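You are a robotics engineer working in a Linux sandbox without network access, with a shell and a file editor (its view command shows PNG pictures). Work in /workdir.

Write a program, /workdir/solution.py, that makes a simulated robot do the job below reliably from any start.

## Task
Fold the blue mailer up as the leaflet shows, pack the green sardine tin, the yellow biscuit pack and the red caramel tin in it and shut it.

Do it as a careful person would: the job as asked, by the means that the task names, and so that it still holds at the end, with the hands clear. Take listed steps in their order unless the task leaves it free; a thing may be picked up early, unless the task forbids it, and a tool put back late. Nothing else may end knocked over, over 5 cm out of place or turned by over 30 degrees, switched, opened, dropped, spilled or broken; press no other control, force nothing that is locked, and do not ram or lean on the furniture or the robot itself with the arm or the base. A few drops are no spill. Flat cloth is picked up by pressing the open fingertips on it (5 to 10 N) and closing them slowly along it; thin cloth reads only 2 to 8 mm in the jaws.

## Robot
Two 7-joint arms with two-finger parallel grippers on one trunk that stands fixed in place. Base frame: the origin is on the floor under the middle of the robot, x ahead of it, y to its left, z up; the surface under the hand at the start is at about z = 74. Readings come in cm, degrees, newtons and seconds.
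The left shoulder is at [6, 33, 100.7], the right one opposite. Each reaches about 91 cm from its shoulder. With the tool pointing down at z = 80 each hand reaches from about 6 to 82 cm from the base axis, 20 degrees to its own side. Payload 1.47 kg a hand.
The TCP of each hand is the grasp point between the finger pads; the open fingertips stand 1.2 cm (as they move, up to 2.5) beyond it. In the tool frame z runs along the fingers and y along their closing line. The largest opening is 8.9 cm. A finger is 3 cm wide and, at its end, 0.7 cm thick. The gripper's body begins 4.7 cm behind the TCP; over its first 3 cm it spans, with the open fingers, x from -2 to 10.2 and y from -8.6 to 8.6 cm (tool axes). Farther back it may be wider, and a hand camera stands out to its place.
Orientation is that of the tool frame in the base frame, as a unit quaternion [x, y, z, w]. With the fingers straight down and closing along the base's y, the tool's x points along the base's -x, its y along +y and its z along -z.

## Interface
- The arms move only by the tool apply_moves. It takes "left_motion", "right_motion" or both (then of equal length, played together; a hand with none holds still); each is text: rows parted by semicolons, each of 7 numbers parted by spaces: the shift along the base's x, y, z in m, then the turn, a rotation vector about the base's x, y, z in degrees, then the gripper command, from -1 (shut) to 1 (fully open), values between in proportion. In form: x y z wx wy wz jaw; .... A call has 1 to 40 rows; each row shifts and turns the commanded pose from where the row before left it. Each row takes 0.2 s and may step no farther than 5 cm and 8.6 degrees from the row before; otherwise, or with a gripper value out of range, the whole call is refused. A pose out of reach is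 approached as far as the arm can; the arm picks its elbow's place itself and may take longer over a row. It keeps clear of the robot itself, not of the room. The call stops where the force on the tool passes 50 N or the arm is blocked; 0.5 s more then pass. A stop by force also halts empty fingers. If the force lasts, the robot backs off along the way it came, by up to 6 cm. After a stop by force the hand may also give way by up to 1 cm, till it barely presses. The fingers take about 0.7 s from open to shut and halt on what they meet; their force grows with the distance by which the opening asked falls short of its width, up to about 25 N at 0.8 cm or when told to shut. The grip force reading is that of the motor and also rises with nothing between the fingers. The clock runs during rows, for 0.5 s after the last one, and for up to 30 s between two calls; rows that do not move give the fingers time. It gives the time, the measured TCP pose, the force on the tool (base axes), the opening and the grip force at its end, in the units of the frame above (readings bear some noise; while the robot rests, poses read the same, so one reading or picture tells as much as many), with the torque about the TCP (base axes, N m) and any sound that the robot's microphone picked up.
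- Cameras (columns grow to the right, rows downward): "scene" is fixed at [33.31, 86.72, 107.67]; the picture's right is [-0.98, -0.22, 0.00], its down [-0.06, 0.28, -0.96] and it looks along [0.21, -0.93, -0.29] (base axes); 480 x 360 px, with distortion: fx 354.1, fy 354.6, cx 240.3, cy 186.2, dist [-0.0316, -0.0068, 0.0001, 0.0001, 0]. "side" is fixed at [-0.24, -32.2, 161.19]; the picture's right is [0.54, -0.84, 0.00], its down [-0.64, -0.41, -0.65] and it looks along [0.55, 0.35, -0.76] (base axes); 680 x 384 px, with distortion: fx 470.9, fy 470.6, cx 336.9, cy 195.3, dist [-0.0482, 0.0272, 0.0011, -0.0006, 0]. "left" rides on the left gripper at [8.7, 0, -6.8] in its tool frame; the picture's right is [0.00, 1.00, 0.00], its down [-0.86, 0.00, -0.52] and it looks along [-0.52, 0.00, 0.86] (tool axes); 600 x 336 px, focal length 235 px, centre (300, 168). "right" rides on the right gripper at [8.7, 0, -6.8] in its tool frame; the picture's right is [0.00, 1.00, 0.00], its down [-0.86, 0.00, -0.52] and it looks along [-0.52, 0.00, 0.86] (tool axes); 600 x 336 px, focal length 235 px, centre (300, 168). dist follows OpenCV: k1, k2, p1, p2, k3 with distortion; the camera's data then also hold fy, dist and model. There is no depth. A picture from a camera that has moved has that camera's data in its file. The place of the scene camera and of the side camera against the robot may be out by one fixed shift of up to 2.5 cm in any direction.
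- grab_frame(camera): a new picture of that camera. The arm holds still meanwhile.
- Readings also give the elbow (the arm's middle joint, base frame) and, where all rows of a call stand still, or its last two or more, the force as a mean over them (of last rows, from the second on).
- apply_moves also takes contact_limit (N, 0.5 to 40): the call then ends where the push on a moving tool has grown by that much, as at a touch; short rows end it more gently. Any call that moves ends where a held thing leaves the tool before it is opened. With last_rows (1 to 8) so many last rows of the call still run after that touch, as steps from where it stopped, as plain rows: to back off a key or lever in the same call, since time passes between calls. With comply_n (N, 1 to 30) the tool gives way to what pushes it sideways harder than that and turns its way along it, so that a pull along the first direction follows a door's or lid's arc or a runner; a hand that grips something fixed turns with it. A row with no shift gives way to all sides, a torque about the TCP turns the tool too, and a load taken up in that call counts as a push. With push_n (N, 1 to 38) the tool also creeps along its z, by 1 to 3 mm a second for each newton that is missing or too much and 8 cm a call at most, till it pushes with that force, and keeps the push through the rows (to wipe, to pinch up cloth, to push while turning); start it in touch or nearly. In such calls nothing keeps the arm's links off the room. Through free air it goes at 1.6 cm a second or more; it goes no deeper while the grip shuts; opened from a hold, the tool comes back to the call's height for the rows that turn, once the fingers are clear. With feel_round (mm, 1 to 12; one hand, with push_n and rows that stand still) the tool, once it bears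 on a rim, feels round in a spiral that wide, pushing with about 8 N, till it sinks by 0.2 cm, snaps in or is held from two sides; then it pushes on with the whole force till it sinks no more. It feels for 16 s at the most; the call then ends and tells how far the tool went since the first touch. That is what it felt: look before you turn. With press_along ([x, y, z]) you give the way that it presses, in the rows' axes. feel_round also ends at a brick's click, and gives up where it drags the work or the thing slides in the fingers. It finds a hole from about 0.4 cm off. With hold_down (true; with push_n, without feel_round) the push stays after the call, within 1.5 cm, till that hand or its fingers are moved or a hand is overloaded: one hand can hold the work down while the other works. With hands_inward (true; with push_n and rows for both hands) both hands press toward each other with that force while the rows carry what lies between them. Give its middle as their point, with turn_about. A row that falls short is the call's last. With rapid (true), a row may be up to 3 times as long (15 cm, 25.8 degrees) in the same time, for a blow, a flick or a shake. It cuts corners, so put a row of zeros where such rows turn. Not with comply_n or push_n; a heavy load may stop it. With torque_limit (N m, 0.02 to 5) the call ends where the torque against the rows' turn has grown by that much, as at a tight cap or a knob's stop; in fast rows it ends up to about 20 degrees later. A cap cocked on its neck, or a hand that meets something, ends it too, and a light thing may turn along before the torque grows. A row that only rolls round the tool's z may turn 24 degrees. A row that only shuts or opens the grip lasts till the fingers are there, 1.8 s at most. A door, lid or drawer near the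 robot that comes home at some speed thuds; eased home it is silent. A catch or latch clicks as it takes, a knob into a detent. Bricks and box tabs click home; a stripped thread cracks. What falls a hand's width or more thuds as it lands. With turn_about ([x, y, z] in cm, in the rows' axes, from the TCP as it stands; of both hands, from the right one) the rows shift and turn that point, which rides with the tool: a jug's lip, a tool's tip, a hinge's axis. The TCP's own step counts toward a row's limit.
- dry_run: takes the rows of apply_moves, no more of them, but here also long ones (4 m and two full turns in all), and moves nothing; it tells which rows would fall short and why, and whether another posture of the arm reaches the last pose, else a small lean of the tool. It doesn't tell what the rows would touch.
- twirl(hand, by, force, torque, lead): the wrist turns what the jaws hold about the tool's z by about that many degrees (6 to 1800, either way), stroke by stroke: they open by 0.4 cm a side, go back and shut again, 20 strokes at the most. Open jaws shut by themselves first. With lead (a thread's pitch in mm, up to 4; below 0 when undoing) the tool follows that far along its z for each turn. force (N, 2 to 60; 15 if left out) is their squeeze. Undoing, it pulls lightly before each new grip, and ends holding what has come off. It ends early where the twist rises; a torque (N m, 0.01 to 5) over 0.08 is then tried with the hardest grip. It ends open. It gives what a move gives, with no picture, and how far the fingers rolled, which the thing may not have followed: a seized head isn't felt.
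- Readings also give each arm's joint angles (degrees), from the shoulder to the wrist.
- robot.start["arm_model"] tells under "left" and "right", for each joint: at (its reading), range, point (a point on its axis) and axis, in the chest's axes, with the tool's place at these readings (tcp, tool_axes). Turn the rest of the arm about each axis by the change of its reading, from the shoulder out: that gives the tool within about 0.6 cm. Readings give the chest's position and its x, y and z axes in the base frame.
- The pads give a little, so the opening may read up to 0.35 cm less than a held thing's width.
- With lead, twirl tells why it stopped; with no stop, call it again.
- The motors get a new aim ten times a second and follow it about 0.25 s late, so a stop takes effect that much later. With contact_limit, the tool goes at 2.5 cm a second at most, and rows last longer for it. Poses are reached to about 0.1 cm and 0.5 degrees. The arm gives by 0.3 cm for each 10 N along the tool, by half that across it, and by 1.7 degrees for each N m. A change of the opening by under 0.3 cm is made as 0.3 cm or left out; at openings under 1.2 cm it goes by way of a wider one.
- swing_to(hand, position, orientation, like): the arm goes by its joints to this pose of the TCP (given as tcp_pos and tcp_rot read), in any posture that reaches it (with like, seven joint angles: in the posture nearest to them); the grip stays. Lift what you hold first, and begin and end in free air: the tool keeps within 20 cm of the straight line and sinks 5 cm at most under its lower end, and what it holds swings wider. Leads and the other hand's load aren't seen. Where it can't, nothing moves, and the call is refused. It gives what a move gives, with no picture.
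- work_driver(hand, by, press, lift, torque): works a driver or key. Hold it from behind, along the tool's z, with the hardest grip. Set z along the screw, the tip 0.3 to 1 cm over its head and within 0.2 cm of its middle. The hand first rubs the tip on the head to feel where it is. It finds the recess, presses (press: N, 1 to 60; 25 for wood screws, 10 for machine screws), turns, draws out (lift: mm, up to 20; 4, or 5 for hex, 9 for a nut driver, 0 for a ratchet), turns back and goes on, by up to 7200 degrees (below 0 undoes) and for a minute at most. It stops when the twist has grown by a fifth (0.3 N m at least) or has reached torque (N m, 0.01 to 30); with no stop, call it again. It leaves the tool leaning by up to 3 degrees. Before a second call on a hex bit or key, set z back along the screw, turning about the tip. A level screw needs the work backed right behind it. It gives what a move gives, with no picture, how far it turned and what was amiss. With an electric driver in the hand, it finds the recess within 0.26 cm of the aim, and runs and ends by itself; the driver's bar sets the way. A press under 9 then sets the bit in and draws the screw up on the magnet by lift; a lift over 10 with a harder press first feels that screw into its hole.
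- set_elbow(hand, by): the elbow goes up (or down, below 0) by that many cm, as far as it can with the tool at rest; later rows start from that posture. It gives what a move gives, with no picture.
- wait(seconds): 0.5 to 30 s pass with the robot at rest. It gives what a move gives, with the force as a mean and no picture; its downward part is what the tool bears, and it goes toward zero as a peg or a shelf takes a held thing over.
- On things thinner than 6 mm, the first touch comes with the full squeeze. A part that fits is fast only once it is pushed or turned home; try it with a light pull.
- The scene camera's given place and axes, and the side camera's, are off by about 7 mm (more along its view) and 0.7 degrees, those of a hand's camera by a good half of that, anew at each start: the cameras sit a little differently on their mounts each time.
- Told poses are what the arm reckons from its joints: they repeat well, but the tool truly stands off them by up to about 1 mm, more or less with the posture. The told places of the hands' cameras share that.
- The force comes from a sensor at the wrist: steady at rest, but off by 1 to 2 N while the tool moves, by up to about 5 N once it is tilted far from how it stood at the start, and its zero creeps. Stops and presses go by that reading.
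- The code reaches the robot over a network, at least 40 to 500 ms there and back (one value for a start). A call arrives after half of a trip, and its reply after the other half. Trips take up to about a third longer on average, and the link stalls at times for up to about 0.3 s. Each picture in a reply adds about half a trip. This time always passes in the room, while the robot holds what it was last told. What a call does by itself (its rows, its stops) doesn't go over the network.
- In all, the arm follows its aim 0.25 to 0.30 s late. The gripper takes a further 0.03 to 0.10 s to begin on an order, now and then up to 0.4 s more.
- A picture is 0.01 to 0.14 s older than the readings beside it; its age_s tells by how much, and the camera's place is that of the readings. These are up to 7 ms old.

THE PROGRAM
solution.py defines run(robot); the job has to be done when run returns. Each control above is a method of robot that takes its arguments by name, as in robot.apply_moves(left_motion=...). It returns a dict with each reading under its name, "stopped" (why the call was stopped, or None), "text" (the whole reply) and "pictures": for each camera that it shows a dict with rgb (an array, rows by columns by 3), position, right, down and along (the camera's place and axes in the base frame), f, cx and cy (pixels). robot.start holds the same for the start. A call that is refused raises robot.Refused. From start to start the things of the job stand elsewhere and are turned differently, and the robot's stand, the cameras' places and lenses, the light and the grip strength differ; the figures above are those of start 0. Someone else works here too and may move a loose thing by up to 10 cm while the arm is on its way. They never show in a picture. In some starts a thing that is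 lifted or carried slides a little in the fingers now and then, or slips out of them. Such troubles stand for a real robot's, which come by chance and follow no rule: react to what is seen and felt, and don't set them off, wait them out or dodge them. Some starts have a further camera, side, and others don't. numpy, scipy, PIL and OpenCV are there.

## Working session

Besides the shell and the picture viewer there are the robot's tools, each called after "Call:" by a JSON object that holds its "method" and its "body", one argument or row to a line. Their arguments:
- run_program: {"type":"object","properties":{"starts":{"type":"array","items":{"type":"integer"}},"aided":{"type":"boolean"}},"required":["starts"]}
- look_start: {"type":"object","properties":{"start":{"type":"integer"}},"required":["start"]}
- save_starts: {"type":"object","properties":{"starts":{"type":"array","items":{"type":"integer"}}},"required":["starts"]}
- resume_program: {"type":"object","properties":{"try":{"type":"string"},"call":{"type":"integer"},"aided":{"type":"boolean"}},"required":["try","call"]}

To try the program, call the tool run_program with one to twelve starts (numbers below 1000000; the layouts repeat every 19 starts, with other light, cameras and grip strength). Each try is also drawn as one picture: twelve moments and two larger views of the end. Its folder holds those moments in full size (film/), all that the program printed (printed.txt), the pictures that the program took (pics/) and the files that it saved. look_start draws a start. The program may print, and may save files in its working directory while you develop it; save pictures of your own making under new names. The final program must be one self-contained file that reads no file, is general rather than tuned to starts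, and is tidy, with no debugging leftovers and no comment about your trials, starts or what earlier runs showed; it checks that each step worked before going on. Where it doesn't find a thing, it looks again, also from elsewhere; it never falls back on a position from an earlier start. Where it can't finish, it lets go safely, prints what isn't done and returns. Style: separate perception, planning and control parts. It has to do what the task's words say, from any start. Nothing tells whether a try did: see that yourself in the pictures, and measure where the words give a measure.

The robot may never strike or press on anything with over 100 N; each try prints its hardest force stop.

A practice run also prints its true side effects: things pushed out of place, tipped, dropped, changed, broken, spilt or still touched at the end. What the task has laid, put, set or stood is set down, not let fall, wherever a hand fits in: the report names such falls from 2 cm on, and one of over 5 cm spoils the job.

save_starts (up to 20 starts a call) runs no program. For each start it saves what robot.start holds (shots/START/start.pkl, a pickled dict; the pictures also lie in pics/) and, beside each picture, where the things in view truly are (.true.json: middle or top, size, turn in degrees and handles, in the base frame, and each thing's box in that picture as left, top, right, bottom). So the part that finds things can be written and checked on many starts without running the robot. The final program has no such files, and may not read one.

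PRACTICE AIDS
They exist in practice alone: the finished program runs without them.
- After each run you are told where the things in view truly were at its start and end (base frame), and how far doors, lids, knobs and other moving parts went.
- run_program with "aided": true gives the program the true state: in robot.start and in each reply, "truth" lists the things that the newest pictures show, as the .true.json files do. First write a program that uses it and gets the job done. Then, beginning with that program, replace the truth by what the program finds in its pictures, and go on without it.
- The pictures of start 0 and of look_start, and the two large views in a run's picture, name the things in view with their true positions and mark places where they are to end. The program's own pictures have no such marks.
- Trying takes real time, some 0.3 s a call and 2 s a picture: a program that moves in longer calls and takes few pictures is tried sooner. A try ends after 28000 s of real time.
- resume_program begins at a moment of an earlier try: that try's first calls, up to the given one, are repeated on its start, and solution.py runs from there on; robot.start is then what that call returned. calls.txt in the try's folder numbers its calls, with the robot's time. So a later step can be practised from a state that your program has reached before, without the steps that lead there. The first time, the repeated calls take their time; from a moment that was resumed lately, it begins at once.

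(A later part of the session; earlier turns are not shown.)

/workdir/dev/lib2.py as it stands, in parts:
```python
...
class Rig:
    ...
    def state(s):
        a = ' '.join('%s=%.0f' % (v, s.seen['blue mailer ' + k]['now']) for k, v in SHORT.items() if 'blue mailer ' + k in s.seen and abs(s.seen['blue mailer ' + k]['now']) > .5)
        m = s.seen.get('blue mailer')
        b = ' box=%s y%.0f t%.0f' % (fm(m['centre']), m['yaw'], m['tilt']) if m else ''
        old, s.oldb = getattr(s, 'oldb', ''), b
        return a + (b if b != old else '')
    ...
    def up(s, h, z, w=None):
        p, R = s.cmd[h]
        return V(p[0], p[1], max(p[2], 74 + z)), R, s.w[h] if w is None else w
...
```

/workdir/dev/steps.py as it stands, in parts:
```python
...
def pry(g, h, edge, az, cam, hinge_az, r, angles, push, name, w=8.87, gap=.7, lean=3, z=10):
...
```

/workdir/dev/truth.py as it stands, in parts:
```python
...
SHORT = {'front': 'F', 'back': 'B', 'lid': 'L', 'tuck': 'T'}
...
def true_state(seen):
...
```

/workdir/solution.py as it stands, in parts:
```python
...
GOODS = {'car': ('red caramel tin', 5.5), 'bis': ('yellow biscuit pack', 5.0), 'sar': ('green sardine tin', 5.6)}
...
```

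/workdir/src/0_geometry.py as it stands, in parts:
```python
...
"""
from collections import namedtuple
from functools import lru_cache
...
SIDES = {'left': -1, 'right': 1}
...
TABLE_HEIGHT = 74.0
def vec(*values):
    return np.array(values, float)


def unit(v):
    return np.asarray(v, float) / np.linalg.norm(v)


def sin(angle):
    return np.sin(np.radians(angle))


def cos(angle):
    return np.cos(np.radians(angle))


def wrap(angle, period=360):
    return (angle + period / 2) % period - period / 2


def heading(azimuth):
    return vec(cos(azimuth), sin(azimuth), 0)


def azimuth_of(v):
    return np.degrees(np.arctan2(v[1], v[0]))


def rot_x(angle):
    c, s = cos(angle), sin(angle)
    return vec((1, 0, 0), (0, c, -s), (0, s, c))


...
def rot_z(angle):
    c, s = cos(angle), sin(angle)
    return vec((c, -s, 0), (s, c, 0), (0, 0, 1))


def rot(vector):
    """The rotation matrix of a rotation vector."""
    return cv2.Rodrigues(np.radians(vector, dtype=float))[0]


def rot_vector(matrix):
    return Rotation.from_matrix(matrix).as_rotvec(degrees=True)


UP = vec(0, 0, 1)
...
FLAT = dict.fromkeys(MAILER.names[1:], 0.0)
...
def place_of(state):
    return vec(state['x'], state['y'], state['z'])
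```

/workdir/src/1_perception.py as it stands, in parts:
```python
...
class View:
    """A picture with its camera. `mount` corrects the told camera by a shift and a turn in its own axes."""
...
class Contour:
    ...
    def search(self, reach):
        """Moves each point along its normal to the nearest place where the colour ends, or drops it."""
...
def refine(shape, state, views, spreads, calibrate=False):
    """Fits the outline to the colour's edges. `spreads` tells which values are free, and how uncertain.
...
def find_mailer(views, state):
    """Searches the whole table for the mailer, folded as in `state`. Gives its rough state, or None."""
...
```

```bash
cd /workdir; cat > src/2_poses.py <<'E'
# ======================================================================================================================
# Planning: hand poses. They are given for the right hand in the mailer's frame; the left hand takes their mirror image.
# ======================================================================================================================

Pose = namedtuple('Pose', 'position rotation width')
OPEN = 8.87
FINGER = 0.65
X, Y = vec(1, 0, 0), vec(0, 1, 0)
GATE = vec(26, -10, 22)
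LID_CREASE = vec(0, 6.65, 7.65)


class Frame:
    """The mailer's frame as one hand uses it."""

    def __init__(self, state, side):
        self.origin = place_of(state)
        self.axes = rot_z(state['yaw']) * (SIDES[side], 1, 1)
        self.flip = (1, SIDES[side], 1)

    def to_base(self, pose):
        return Pose(self.origin + self.axes @ pose.position, self.axes @ pose.rotation * self.flip, pose.width)

    def to_local(self, pose):
        return Pose((pose.position - self.origin) @ self.axes, self.axes.T @ pose.rotation * self.flip, pose.width)


def tip_length(width):
    """How far the fingertips stand beyond the TCP at this opening."""
    return np.sqrt(5.5 ** 2 - (width / 2 - 0.9) ** 2) - 2.99


def tips_of(pose):
    return pose.position + pose.rotation[:, 2] * tip_length(pose.width)


def downward(camera, lean=0, towards=0):
    """The fingers down, the camera at this azimuth, the hand leaning towards another."""
    return rot(lean * heading(towards + 90)) @ rot_z(camera - 180) @ np.diag([-1.0, 1.0, -1.0])


def fingers_at(point, rotation, width=0.0, pad=None, inset=(0, 0)):
    """The pose with the middle between the fingertips at a point.

    With `pad`, a direction, the tip of the finger on that side is there instead, or the spot `inset` across and up it.
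    """
    offset = vec(0, 0, tip_length(width) - inset[1])
    if pad is not None:
        offset[1] = np.sign(rotation[:, 1] @ pad) * (width / 2 + inset[0])
    return Pose(vec(*point) - rotation @ offset, rotation, width)


def shifted(pose, by, width=None):
    return Pose(pose.position + by, pose.rotation, pose.width if width is None else width)


def at_gate(pose):
    """The same attitude at the spot beside the mailer where a hand is free to turn."""
    return fingers_at(GATE, pose.rotation, pose.width)


def lookouts():
    return [fingers_at(point, downward(camera), OPEN) for point, camera in (
        ((22, -8, 26), 285), ((22, -8, 26), 255), ((26, -4, 26), 0), ((16, -10, 30), 255), ((30, -8, 20), 340))]


def floor_press(stage):
    """Shut fingers over the floor, leaning away from the other hand's work."""
    return {'drag': fingers_at((0, 2, 1.5), downward(0)),
            'front': fingers_at((0, 0, 1.5), downward(90, 35)),
            'back': fingers_at((3, 0, 1.5), downward(180, 25)),
            'side': fingers_at((22.5, 0, 1.5), downward(0), OPEN)}[stage]


# A flat panel is pried up by a pad that presses on its free edge and follows the arc round its crease.
Pry = namedtuple('Pry', 'edge normal away radius angles push camera width lean')
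PRY_FRONT = Pry(vec(6.5, -14.15, 0), 270, 270, 7.5, (0, 4, 8, 12, 16, 20, 25, 30, 35), 11, 0, OPEN, 3)
PRY_BACK = Pry(vec(12, 25.85, 0), 71.6, 90, 19.2, (0, 3, 7, 12, 18, 25, 33, 42), 6, 161.6, OPEN, 3)
PRY_SIDE = Pry(vec(26.35, 0, 0), 0, 0, 7.7, (0, 6, 13, 20, 28, 37, 47, 58), 8, 270, 7.0, 4)


def pry_turn(pry, angle):
    return rot(angle * heading(pry.away - 90))


def pry_pose(pry, angle, depth, height):
    """The pad `depth` into the edge of the panel at this angle."""
    arm, normal = pry.radius * heading(pry.away), heading(pry.normal)
    point = pry.edge - arm + pry_turn(pry, angle) @ (arm - depth * normal) + height * UP
    return fingers_at(point, downward(pry.camera, pry.lean, pry.normal), pry.width, pad=normal)


def pry_outline(pry):
    return [pry_pose(pry, 0, -0.7, 12), pry_pose(pry, 0, -0.7, 0), pry_pose(pry, pry.angles[-1], 0, 0)]


def on_front(angle, height, behind=0.0):
    return vec(6.5, -6.65 - height * cos(angle) - behind * sin(angle), 0.15 + height * sin(angle) - behind * cos(angle))


def front_sweep():
    """One finger goes under the pried front wall and sweeps it up."""
    R = downward(0, 20, 270)
    under = [fingers_at((6.5, -15.3, 3), R, 5, pad=-Y), fingers_at((6.5, -15.2, 0.45), R, 5, pad=-Y)]
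    return under + [fingers_at(on_front(a, 7.15, 0.15), R, 5 - (a - 8) / 25, pad=-Y, inset=(0, 0.6 + (a - 8) / 32))
                    for a in range(8, 71, 5)]


def front_pinch(angle, width=0.0):
    return fingers_at(on_front(angle, 4.8), downward(0, 90 - angle, 270), width)


def front_hold():
    """Open jaws come down over the standing front wall and shut on it."""
    R = downward(0)
    return [fingers_at((6, y, z), R, width) for y, z, width in (
        (-7.4, 14, 5), (-7.4, 4.6, 5), (-6.65, 4.6, 2.5), (-6.65, 4.6, 0))]


def lid_shovel(angle, x=12.6):
    """From the side, the lower finger under the lid's wing while back wall and lid stand at this angle."""
    along, normal = vec(0, cos(angle), sin(angle)), vec(0, -sin(angle), cos(angle))
    dip, skew = np.interp(angle, (0, 60), (36, 0)), np.interp(angle, (0, 80), (0, 28))
    z = -(cos(dip) * (cos(skew) * X + sin(skew) * along) + sin(dip) * normal)
    y = unit(normal - (normal @ z) * z)
    point = vec(x, 6.65, 0.15) + 16.5 * along + np.interp(angle, (0, 30), (0.8, -0.15)) * normal
    return fingers_at(point, np.c_[np.cross(y, z), y, z], np.interp(angle, (20, 70), (OPEN, 1.6)), pad=-normal)


EAR_ATTITUDE = downward(270, 55)


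def ear_push(end, angle, radius, height=1.7, gap=0.0):
    """Shut fingers behind the front (end -1) or back (+1) ear at this angle."""
    along, behind = vec(cos(angle), -end * sin(angle), 0), vec(sin(angle), end * cos(angle), 0)
    stand_off = 0.15 + gap + 0.37 * abs(behind[0]) + 1.6 * abs(behind[1])
    return fingers_at(vec(10.5, 7.15 if end > 0 else -6.65, height) + radius * along + stand_off * behind, EAR_ATTITUDE)


def ear_fold(end, top):
    """The way to the ear, the arc that folds it to `top` and the way out."""
    behind = ear_push(end, 0, 4.3, gap=2)
    entry = [shifted(behind, 12 * UP), behind] if end < 0 else [
        fingers_at((19.5, 0, 2.5), EAR_ATTITUDE), ear_push(end, 0, 9, 2.5, 2), behind]
    arc = [ear_push(end, a, np.interp(a, (80, 135), (4.3, 4.9))) for a in np.linspace(0, top, 13)]
    return entry, arc, [arc[-3], arc[-5], fingers_at((15, 2 * end, 2), EAR_ATTITUDE)]


def in_section(angle):
    """A direction in the upright plane through both side walls."""
    return vec(cos(angle), 0, sin(angle))


def side_raise():
    """One finger goes under the pried side, lifts it up and lets it back part way."""
    def under(outer, inner, radius, lean):
        point = (vec(10.82, 0, 0.15) + 8.2 * in_section(outer) + radius * in_section(outer + inner)
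                 + 0.15 * in_section(outer + inner - 90))
        return fingers_at(point, downward(270, lean), 5, pad=X)
    entry = [under(0, 30, 10, 20), under(0, 7, 8.6, 40)]
    lift = [under(0, 8, 6.5, 40), under(0, 18, 5.3, 40), under(0, 35, 4.5, 40)]
    lift += [under(angle, 40, 4.3, max(0, 40 - angle)) for angle in range(10, 81, 10)]
    return entry, lift, [under(60, 30, 5, 0), fingers_at((18, 0, 18), downward(270), 5)]


def wall_push(outer, inner, radius, lean, width):
    """The leading fingertip on the inner wall; `inner` is that wall's angle against the outer one."""
    behind = in_section(outer + inner - 90)
    point = (vec(10.82, 0, 0.15) + 7.51 * in_section(outer) + 0.69 * in_section(outer + inner / 2)
             + radius * in_section(outer + inner) + 0.15 * behind)
    by_its_back = in_section(180 - lean) @ behind < 0
    return fingers_at(point, downward(270, lean), width, pad=-X, inset=(FINGER * by_its_back, 0))


def side_roll():
    """The way behind the raised side, the roll over the ears, and the jaws' way down over the double wall."""
    entry = [fingers_at((25, 0, 17), downward(270, 20)), fingers_at((25, 0, 7), downward(270, 45))]
    roll = [wall_push(a, min(45, a - 10), 5, 45 - (a - 30) / 4, np.interp(a, (45, 90), (0, OPEN)))
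            for a in range(30, 91, 10)]
    roll += [wall_push(91, a, 5.6, np.interp(a, (45, 90), (30, 20)), OPEN) for a in (60, 75, 90)]
    for a in range(100, 171, 10):
        radius, lean = np.interp(a, (90, 150), (5.6, 4.4)), np.interp(a, (90, 140), (20, 0))
        width = (1 + radius * sin(a) + np.interp(a, (90, 125), (1.8, 0))) / cos(lean)
        roll.append(wall_push(90, a, radius, lean, min(OPEN, width)))
    return entry, roll, [fingers_at((10.45, 0, z), downward(270), 1.5) for z in (3.2, 1.1)]


def ear_press(angle, above=0.0):
    """A fingertip on the top edge of the back ear while the back wall stands at this angle."""
    point = (10.9, 3.07 - 3.2 * sin(angle) + 7.15 * cos(angle), 0.15 + 7 * sin(angle) + 3.2 * cos(angle) + above)
    return fingers_at(point, downward(0), 6.5)


def wall_hold():
    """Open jaws come down over the finished side wall and shut on it."""
    return [fingers_at((10.47, -2.5, z), downward(270), width) for z, width in ((14, 4), (4.2, 4), (4.2, 0))]


def wing_push(angle, radius, gap=0.0, above=0.0):
    """Shut fingers, nearly upright, behind the wing of the standing lid."""
    along, behind = vec(cos(angle), -sin(angle), 0), vec(sin(angle), cos(angle), 0)
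    R = rot_x(np.interp(angle, (20, 130), (0, 32))) @ downward(270, 12)
    stand_off = 0.15 + gap + 1.6 * abs(behind @ R[:, 0]) + FINGER * abs(behind @ R[:, 1])
    return fingers_at(vec(9.7, 6.85, 13.4 + above) + radius * along + stand_off * behind, R)


def wing_fold(top):
    entry = [fingers_at((21, 0, 23), downward(270, 12)), wing_push(0, 6.5, 2.5, 9), wing_push(0, 5.2, 2.5)]
    arc = [wing_push(a, np.interp(a, (0, 60, 150), (5.2, 4.6, 5.0))) for a in np.linspace(0, top, 19)]
    return entry, arc, arc[-2:9:-2] + [wing_push(85, 4.5, 2), wing_push(70, 4.5, 8, 6)]


def along_lid(angle):
    return vec(0, -sin(angle), cos(angle))


def off_lid(angle):
    return vec(0, cos(angle), sin(angle))


def tuck_fork(angle, roll, width, x=6.0):
    """From the side, the jaws as a fork round the tuck flap of the standing lid."""
    across = -along_lid(roll)
    point = LID_CREASE + vec(x, 0.15, 12.95) + 4 * along_lid(angle)
    return fingers_at(point, np.c_[across, np.cross(-X, across), -X], width)


def tuck_fold(top):
    arc = [tuck_fork(a, a + 17, 1.3) for a in np.linspace(13, top, 14)]
    entry = [tuck_fork(0, 30, 4.5, 22), tuck_fork(0, 30, 4.5)]
    return entry, arc, arc[-2:6:-1] + [tuck_fork(58, 62, 4), tuck_fork(58, 62, 4), tuck_fork(58, 62, 4, 22)]


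def straddle(lid, tuck, lean, slack):
    """From above, one fingertip on the tuck flap and the other on the lid."""
    edge = LID_CREASE + 12.95 * along_lid(lid)
    front = edge + 3.8 * along_lid(lid + tuck) + 0.15 * off_lid(lid + tuck)
    rearward = rot_x(lean) @ Y
    to_lid = (0.15 - (front - LID_CREASE) @ off_lid(lid)) / (rearward @ off_lid(lid))
    width = min(OPEN, max(to_lid, (edge - front) @ rearward + 0.3) + slack)
    return fingers_at(front, rot_x(lean) @ downward(0), width, pad=-rearward)


def lid_press(angle, lean=0, width=OPEN):
    point = LID_CREASE + 7.2 * along_lid(angle) + 0.15 * off_lid(angle)
    return fingers_at(point, rot_x(lean) @ downward(0), width, pad=Y)


def lid_shut():
    """The way over the lid, the swing that steers the tuck flap in behind the front wall, and the press home."""
    swing = [straddle(*stage) for stage in (
        (0, 25, 0, 4), (0, 55, 0, 2.8), (2, 70, 0, 2), (5, 85, 0, 1.6), (10, 98, 0, 1), (20, 108, 0, 0.3),
        (30, 113, 0, 0), (40, 116, 3, 0), (50, 116, 8, 0), (56, 116, 11, 0), (62, 115, 14, 0), (68, 108, 17, 0))]
    entry = [fingers_at((18, -3, 28), downward(0), 7), fingers_at((0, 4, 28), downward(0), 7), swing[0]]
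    return entry, swing[1:], [lid_press(69, 8, 7.5)] + [lid_press(angle) for angle in (70, 76, 82, 87, 90, 92)]


E
cat > src/3_planning.py <<'E'
# ======================================================================================================================
# Planning: the arms' reach, and where the mailer should stand
# ======================================================================================================================

def between(start, end, part):
    """The pose part of the way along the straight move from one pose to another."""
    turn = rot(part * rot_vector(end.rotation @ start.rotation.T))
    return Pose(start.position + part * (end.position - start.position), turn @ start.rotation, end.width)


def steps_between(start, end, length, turn):
    """In how many steps of at most this length and turn the move is made."""
    return int(np.ceil(max(1, np.linalg.norm(end.position - start.position) / length - 1e-6,
                           np.linalg.norm(rot_vector(end.rotation @ start.rotation.T)) / turn - 1e-6)))


def filled_in(poses, length=8, turn=25):
    path = poses[:1]
    for start, end in zip(poses, poses[1:]):
        count = steps_between(start, end, length, turn)
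        path += [between(start, end, k / count) for k in range(1, count)] + [end]
    return path


class ArmModel:
    """The kinematics of one arm, from the joint axes that the robot tells. Joint angles are in radians."""

    def __init__(self, start, side):
        model, chest = start['arm_model'][side], vec(*start['chest position'])
        self.zero, self.limits = np.radians(model['at']), np.radians(model['range'])
        self.points, self.tcp = vec(*model['point']) + chest, vec(*model['tcp']) + chest
        self.axes = np.array([unit(axis) for axis in model['axis']])
        self.tool = Rotation.from_matrix(vec(*model['tool_axes']).T).as_matrix()
        self.crosses = np.array([np.cross(np.eye(3), axis) for axis in self.axes])
        self.shoulder = self.points[0]

    def forward(self, joints):
        """The TCP's position and rotation, and each joint's point and axis."""
        by = (joints - self.zero)[:, None, None]
        turns = np.eye(3) + np.sin(by) * self.crosses + (1 - np.cos(by)) * self.crosses @ self.crosses
        R, shift, points, axes = np.eye(3), np.zeros(3), np.empty((7, 3)), np.empty((7, 3))
        for i in range(7):
            points[i], axes[i] = R @ self.points[i] + shift, R @ self.axes[i]
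            R = R @ turns[i]
            shift = points[i] - R @ self.points[i]
        return R @ self.tcp + shift, R @ self.tool, points, axes

    def solve(self, joints, pose):
        """Joint angles near the given ones that reach the pose, and by how much they miss it."""
        for _ in range(12):
            position, rotation, points, axes = self.forward(joints)
            miss = np.r_[pose.position - position, 20 * np.radians(rot_vector(pose.rotation @ rotation.T))]
            if np.linalg.norm(miss) < 0.1:
                break
            J = np.c_[np.cross(axes, position - points), 20 * axes].T
            joints = joints + J.T @ np.linalg.solve(J @ J.T + 2 * np.eye(6), miss)
        return joints, np.linalg.norm(miss)

    def margin(self, joints, poses):
        """The least room, in degrees, that the joints keep to their ends along a path; negative if out of reach."""
        least = 180.0
        for pose in filled_in(poses):
            joints, miss = self.solve(joints, pose)
            room = np.degrees(np.minimum(joints - self.limits[:, 0], self.limits[:, 1] - joints))
            least = min(least, room.min(), (room[3] - 30) / 1.5, 180 if miss < 0.3 else -miss)
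            if least < -15:
                break
        return least

    def posture(self, poses):
        """The joint angles to begin a path in, the elbow as upright as the path allows, and their margin."""
        first, best = poses[0], None
        bearing = azimuth_of(first.position - 25 * first.rotation[:, 2] - self.shoulder)
        for swivel in (0, 25, -25):
            joints = np.radians([bearing, 10, 0, 100, 0, 70, 0])
            position, rotation = self.forward(joints)[:2]
            axis = np.cross(rotation[:, 2], first.rotation[:, 2]) + 1e-9
            tilt = unit(axis) * np.degrees(np.arctan2(np.linalg.norm(axis), rotation[:, 2] @ first.rotation[:, 2]))
            for part in (0.33, 0.67, 1, 1):
                joints[2] = np.radians(swivel)
                pose = Pose(position + part * (first.position - position), rot(part * tilt) @ rotation, 0)
                joints = self.solve(joints, pose)[0]
            _, rotation, _, axes = self.forward(joints)
            roll = rot_vector(first.rotation @ rotation.T) @ axes[6]
            joints[6] = np.radians(wrap(np.degrees(joints[6]) + roll))
            joints = self.solve(joints, first)[0]
            margin = self.margin(joints, poses) - abs(swivel) / 8
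            if best is None or margin > best[1]:
                best = joints, margin
            if margin > 12:
                break
        return best


E
python3 - <<'E'
import re
p='/workdir/src/0_geometry.py'; s=open(p).read()
s=s.replace("""    return Rotation.from_matrix(matrix).as_rotvec(degrees=True)
""","""    return np.degrees(cv2.Rodrigues(np.ascontiguousarray(matrix))[0][:, 0])
""")
open(p,'w').write(s)
E
cat > src/4_control.py <<'E'
# ======================================================================================================================
# Control
# ======================================================================================================================

class Trouble(Exception):
    """A step did not go as it should."""


class Rig:
    """The robot, its latest readings, and what is known of the mailer."""

    def __init__(self, robot):
        self.robot, self.readings = robot, robot.start
        self.mailer = dict(FLAT, x=0.0, y=0.0, z=TABLE_HEIGHT, yaw=0.0)
        self.hands = {side: Hand(self, side) for side in SIDES}

    def call(self, control, **arguments):
        self.readings = getattr(self.robot, control)(**arguments)
        return self.readings

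    def wait(self, seconds):
        self.call('wait', seconds=seconds)

    def view(self, camera):
        picture = self.robot.grab_frame(camera=camera)['pictures'][camera]
        return View(picture, self.hands[camera].mount) if camera in self.hands else View(picture)


class Hand:
    """One arm with its gripper. Poses and forces are in its frame of the mailer unless they are called base."""

    def __init__(self, rig, side):
        self.rig, self.side = rig, side
        self.model = ArmModel(rig.robot.start, side)
        self.mount = np.zeros(6)
        self.base_aim = self.base_pose

    def reading(self, name):
        return self.rig.readings[f'{self.side}_{name}']

    @property
    def frame(self):
        return Frame(self.rig.mailer, self.side)

    @property
    def base_pose(self):
        rotation = Rotation.from_quat(self.reading('tcp_rot')).as_matrix()
        return Pose(vec(*self.reading('tcp_pos')), rotation, self.reading('grip_width'))

    @property
    def pose(self):
        return self.frame.to_local(self.base_pose)

    @property
    def aim(self):
        return self.frame.to_local(self.base_aim)

    @property
    def force(self):
        return vec(*self.reading('force')) @ self.frame.axes

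    @property
    def joints(self):
        return np.radians(self.reading('joint angles'))

    def resync(self):
        self.base_aim = self.base_pose._replace(width=self.base_aim.width)

    def rows(self, base_poses, step, hold):
        """For each row of a move through these poses, the pose that it ends in."""
        rows, start = [], self.base_aim
        for end in base_poses:
            count = steps_between(start, end, step, 8)
            rows += [between(start, end, k / count) for k in range(1, count)] + [end]
            start = end
        return rows + [start] * hold

    def play(self, rows, options):
        """Sends rows to the robot. Gives why it stopped, if it did, and how many rows it played."""
        lines = []
        for start, end in zip([self.base_aim] + rows, rows):
            turn = rot_vector(end.rotation @ start.rotation.T)
            jaw = np.clip(2 * end.width / OPEN - 1, -1, 1)
            lines.append(' '.join(f'{value:.6f}' for value in (*(end.position - start.position) / 100, *turn, jaw)))
        reply = self.rig.call('apply_moves', **{f'{self.side}_motion': ';'.join(lines)}, **options)
        stop_row = re.search(r'in row (\d+)', reply['stopped'] or '')
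        played = int(stop_row[1]) if stop_row else len(rows)
        self.base_aim = rows[played - 1]
        shortfall = max(map(float, re.findall(r'short by (\d+\.?\d*)', reply['text'])), default=0)
        if reply['stopped'] or shortfall:
            self.resync()
        if shortfall > 1:
            raise Trouble(f'the {self.side} arm cannot reach')
        return reply['stopped'], played

    def move(self, *poses, step=3.0, hold=0, **options):
        """Moves through the poses in straight lines. Tells whether a contact limit ended the move."""
        rows = self.rows([self.frame.to_base(pose) for pose in poses], step, hold)
        while rows:
            stopped, played = self.play(rows[:40], options)
            if not stopped:
                rows = rows[played:]
            elif 'left the tool' in stopped:
                rows = self.rows(rows[played:] or rows[-1:], 1.1 * step, 0)
            elif 'as much as was asked' in stopped:
                return True
            else:
                raise Trouble(f'the {self.side} arm was stopped: {stopped}')
        return False

    def shift(self, by, width=None, **options):
        return self.move(shifted(self.aim, by, width), **options)

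    def grip(self, width):
        self.shift(np.zeros(3), width, hold=2)

    def touch(self, depth, force=3.0):
        """Goes down slowly till it meets something. Tells whether it did."""
        return self.shift(-depth * UP, step=0.3, contact_limit=force)

    def bear(self, force, slide=np.zeros(3), step=0.2):
        """Pushes down with this force, and keeps the push till the hand is moved again."""
        self.shift(slide, step=step, hold=3, push_n=force, hold_down=True, press_along=[0, 0, -1])
        sag = vec(*self.reading('force')) * (0.06, 0.06, 0.03)
        self.base_aim = self.base_aim._replace(position=self.base_pose.position - sag)

    def swing(self, *base_poses):
        """Goes by the joints to the first pose, in a posture that suits the others too. The grip stays."""
        first, joints = base_poses[0], self.model.posture(list(base_poses))[0]
        try:
            reply = self.rig.call('swing_to', hand=self.side, position=first.position.tolist(), like=np.degrees(joints).tolist(),
                                  orientation=Rotation.from_matrix(first.rotation).as_quat().tolist())
        except self.rig.robot.Refused as refusal:
            raise Trouble(f'the {self.side} arm cannot swing: {refusal}') from None
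        self.base_aim = first._replace(width=self.base_aim.width)
        if reply['stopped']:
            self.resync()
            raise Trouble(f'the {self.side} arm was stopped: {reply["stopped"]}')

    def begin(self, *poses):
        """Turns at the gate for a path, and goes to its first pose."""
        self.swing(*(self.frame.to_base(pose) for pose in (at_gate(poses[0]), *poses)))
        self.move(poses[0], step=4)

    def leave(self, *poses):
        """Goes through these poses, up clear of the walls and back to the gate."""
        last = poses[-1] if poses else self.aim
        clear = shifted(last, max(0, 13 - tips_of(last)[2]) * UP)
        self.move(*poses, clear, at_gate(clear))


E
sed -i 's/^from collections import namedtuple/import re\nfrom collections import namedtuple/' src/0_geometry.py
grep -h "stopped in row\|short by" runs/*/log.txt | sed 's/.*\[/[/' | cut -c1-260 | sort | uniq -c | sort -rn | awk 'NR%4==1' | head -14
```

```text
     21 ["right hand out of reach, approached as far as the arm can: row 1 (row 1: the arm would meet the robot's body; short by 0.6 cm and 0.0 degrees)"]
      6 ["stopped in row 5 (left hand): the force on the tool changed by as much as was asked; the commanded pose now lies on the row's line, as far along as the tool got"]
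      3 ["stopped in row 8 (right hand): the force on the tool changed by as much as was asked; the commanded pose now lies on the row's line, as far along as the tool got"]
      1 ['stops so far: 1, the hardest at 50 N', 'stopped in row 7 (right hand): the force on the tool passed its limit at 50 N (the readings are from after the stop); the commanded pose is now the measured one']
      1 ['stopped in row 4 (left hand): the held thing left the tool; the commanded pose is now the measured one']
      1 ['stopped in row 15 (right hand): the held thing left the tool; the commanded pose is now the measured one']
      1 ['stopped in row 10 (left hand): the force on the tool passed its limit at 56 N (the readings are from after the stop); the commanded pose is now the measured one']
      1 ['right hand out of reach, approached as far as the arm can: row 5 (row 5: joint 7 at its end (1 is at the shoulder); short by 0.4 cm and 1.0 degrees)']
      1 ['right hand out of reach, approached as far as the arm can: row 10 (row 10: the arm is stretched; short by 0.6 cm and 4.0 degrees)', 'stops so far: 1, the hardest at 54 N', 'stopped in row 11 (right hand): the force on the tool passed its limit at 54 N (the r
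      1 ['right hand out of reach, approached as far as the arm can: row 1 (row 1: the arm is stretched; short by 0.6 cm and 6.0 degrees)']
      1 ['left hand out of reach, approached as far as the arm can: row 2 (row 2: joint 4 at its end (1 is at the shoulder); short by 0.8 cm and 6.0 degrees)']
      1 ["stopped in row 6 (left hand): the force on the tool changed by as much as was asked; the commanded pose now lies on the row's line, as far along as the tool got"]
      1 ["stopped in row 20 (right hand): the force on the tool changed by as much as was asked; the commanded pose now lies on the row's line, as far along as the tool got"]
      1 ["right hand out of reach, approached as far as the arm can: row 18 (row 18: the arm would meet the robot's body; short by 0.9 cm and 0.0 degrees)"]
```

```bash
cd /workdir; cat >> src/3_planning.py <<'E'
def parking(side, mailer):
    """The base pose in which an idle hand waits, well to its side of the mailer and looking at it."""
    y = np.clip(mailer['y'] - SIDES[side] * 42, -45, 62)
    return fingers_at((38, y, mailer['z'] + 26), downward(-90 * SIDES[side]), OPEN)


def survey_poses(model, mailer):
    """Base poses that show the flat blank from three sides and heights, which reveals how the camera is mounted."""
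    way = (place_of(mailer) + 5 * heading(mailer['yaw'] + 90) - model.shoulder) * (1, 1, 0)
    spot = (model.shoulder + unit(way) * np.clip(np.linalg.norm(way), 40, 57)) * (1, 1, 0) + mailer['z'] * UP
    poses = []
    for turn, height in ((-90, 25), (-150, 14), (90, 21)):
        camera = azimuth_of(way) + turn
        poses.append(fingers_at(spot + (0.6 * height - 3.3) * heading(camera) + height * UP, downward(camera), OPEN))
    return poses


E
cat > src/5_job.py <<'E'
class Job:
    def __init__(self, robot):
        self.rig = Rig(robot)
        self.left, self.right = self.rig.hands['left'], self.rig.hands['right']

    def park(self, hand):
        hand.swing(parking(hand.side, self.rig.mailer))

    def survey(self):
        rig = self.rig
        views = [View(picture) for picture in rig.robot.start['pictures'].values()]
        rig.mailer = find_mailer(views, rig.mailer)
        self.park(self.right)
        for hand in (self.left, self.right):
            views = []
            for pose in survey_poses(hand.model, rig.mailer):
                hand.swing(pose)
                views.append(rig.view(hand.side))
            fit = refine(MAILER, rig.mailer, views, dict(x=2, y=2, yaw=5), calibrate=True)
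            rig.mailer, hand.mount = fit.state, fit.mount
            self.park(hand)
            rig.view(hand.side)

    def steps(self):
        return [self.survey]


def run(robot):
    for step in Job(robot).steps():
        step()
E
cat > dev/harness.py <<'E'

# ---- development harness ----
import pickle, time, traceback, sys
LOG = open('log.txt', 'w')
D = dict(n=0, seen={}, T={}, t0=time.time(), last={})
def log(*a): print(*a, file=LOG); LOG.flush()
def fm(v, n=1): return '(' + ','.join(('%.*f' % (n, x)).replace('0.', '.') if abs(x) < 1 else '%.*f' % (n, x) for x in v) + ')'
def note(r):
    D['seen'] = {t['name']: t for t in r.get('truth', [])}; D['T'].update(D['seen'])
def changes():
    st = true_state(D['seen']); out = []
    for k, v in SHORT.items():
        if k in st and abs(st[k] - D['last'].get(k, 0)) > 1.6: out.append('%s=%.0f' % (v, st[k])); D['last'][k] = st[k]
    m = D['seen'].get('blue mailer')
    if m:
        b = vec(*m['centre'], m['yaw'] / 4, m['tilt'] / 4)
        if abs(b - D.get('box', 0)).max() > .26: D['box'] = b; out.append('box%s y%.0f t%.0f' % (fm(m['centre']), m['yaw'], m['tilt']))
    for g in GOODS:
        t = D['seen'].get(g.name)
        if t and 'rig' in D:
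            b = vec(*t['centre'], t['tilt'] / 8)
            if abs(b - D.get(g.name, b * 0)).max() > .3:
                if g.name in D:
                    f = Frame(D['rig'].mailer, 'right'); out.append('%s%s y%.0f t%.0f' % (g.name.split()[1][:3], fm((b[:3] - f.origin) @ f.axes), (t['yaw'] - D['rig'].mailer['yaw']) % 180, t['tilt']))
                D[g.name] = b
    return ' '.join(out)
def caller():
    f = sys._getframe(2)
    while f and not isinstance(f.f_locals.get('self'), Job): f = f.f_back
    return '%s:%d' % (f.f_code.co_name, f.f_lineno) if f else ''
_call = Rig.call
def call(self, control, **a):
    D['rig'] = self
    try: r = _call(self, control, **a)
    except self.robot.Refused as e: log('  REFUSED', control, str(e)[:200]); raise
    D['n'] += 1; note(r)
    side = a.get('hand') or next((s for s in SIDES if s + '_motion' in a), None)
    t = ''
    for s, h in self.hands.items():
        if s == side:
            t = ' %s:%s f%s' % (s[0], fm(tips_of(h.pose)), fm(h.force, 0)) + (' q%s' % np.round(h.reading('joint angles')).astype(int).tolist() if control == 'swing_to' else ' w%.2f' % h.pose.width if h.pose.width < 8.8 else '') + t
        elif np.linalg.norm(h.force) > 3.5: t += ' %s:f%s' % (s[0], fm(h.force, 0))
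    extra = [l.replace('the force on the tool changed by as much as was asked', 'TOUCH').split('; the commanded')[0].replace('out of reach, approached as far as the arm can', 'REACH') for l in r['text'].split('\n') if l and not any(l.startswith(k) for k in ('clock', 'left_', 'right_', 'chest', 'left joints', 'right joints', 'truth', 'stops so far'))]
    log('#%d %s%s | %s %s' % (D['n'], caller(), t.replace(', ', ','), changes(), '!! ' + ' / '.join(extra) if extra else ''))
    return r
Rig.call = call
def view(self, camera):
    r = self.robot.grab_frame(camera=camera); D['n'] += 1; note(r)
    c = r['pictures'][camera]; mount = self.hands[camera].mount if camera in self.hands else np.zeros(6)
    cv2.imwrite('p%03d_%s.png' % (D['n'], camera), c['rgb'][..., ::-1])
    pickle.dump(dict({k: v for k, v in c.items() if k != 'rgb'}, truth=dict(D['T']), fresh=list(D['seen']), mount=mount, mailer=dict(self.mailer), by=caller(), hands={s: tuple(h.base_pose) for s, h in self.hands.items()}), open('p%03d_%s.pkl' % (D['n'], camera), 'wb'))
    ch = changes()
    if ch: log('#%d pic | %s' % (D['n'], ch))
    return View(c, mount)
Rig.view = view
class Resumed:
    def __init__(s, robot, start): s.__dict__.update(robot=robot, start={**start, **robot.start})
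    def __getattr__(s, k): return getattr(s.robot, k)
def checkpoint(job, name):
    rig = job.rig
    data = {k: v for k, v in vars(job).items() if not isinstance(v, (Rig, Hand))}
    pickle.dump(dict(job=plain(data), mailer=rig.mailer, hands={s: (h.mount, tuple(h.base_aim)) for s, h in rig.hands.items()}, start={k: rig.robot.start[k] for k in ('arm_model', 'chest position')}, n=D['n']), open('ck_%s.pkl' % name, 'wb'))
    log('==== %s at #%d t=%.0f real=%.0f' % (name, D['n'], rig.readings['clock'], time.time() - D['t0']))
def plain(data): return {k: ('T', type(v).__name__, tuple(v)) if hasattr(v, '_fields') else v for k, v in data.items()}
def run(robot):
    note(robot.start)
    ck = pickle.load(open(RESUME[0] + '/ck_%s.pkl' % RESUME[1], 'rb')) if RESUME else None
    job = Job(Resumed(robot, ck['start']) if ck else robot)
    if ck:
        vars(job).update({k: globals()[v[1]](*v[2]) if isinstance(v, tuple) and v[:1] == ('T',) else v for k, v in ck['job'].items()}); job.rig.mailer = ck['mailer']; D['n'] = ck['n']
        for s, h in job.rig.hands.items(): h.mount, h.base_aim = ck['hands'][s][0], Pose(*ck['hands'][s][1])
    steps = job.steps(); names = [s.__name__ for s in steps]
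    try:
        for step in steps[names.index(RESUME[1]) if ck else 0:]:
            checkpoint(job, step.__name__)
            if step.__name__ == UNTIL: break
            step()
        else: checkpoint(job, 'end')
    except Trouble as e:
        log('TROUBLE', e)
        for c in ('scene', 'left', 'right'): job.rig.view(c)
    except Exception: log(traceback.format_exc()[-1500:])
E
cat > B <<'E'
#!/bin/bash
# B [until] [run step] : development build
cd /workdir
R=None; [ -n "$2" ] && R="('$(ls -d /workdir/runs/$2_*)', '$3')"
{ cat src/*.py dev/truth.py dev/harness.py; [ -f dev/extra.py ] && cat dev/extra.py; echo "UNTIL = '$1'"; echo "RESUME = $R"; } > solution.py
python3 -c "import ast;ast.parse(open('/workdir/solution.py').read())"
[ -n "$2" ] && { ls -d runs/$2_*; grep "==== $3" runs/$2_*/log.txt; }
true
E
cat > L <<'E'
#!/bin/bash
# L run [from-step] [width]
f=$(ls -d /workdir/runs/${1:-*}* | tail -1)/log.txt
if [ -n "$2" ]; then sed -n "/==== $2/,\$p" $f; else cat $f; fi | sed 's/  */ /g' | cut -c1-${3:-200}
E
chmod +x B L; ./B
```

```text
(no output)
```

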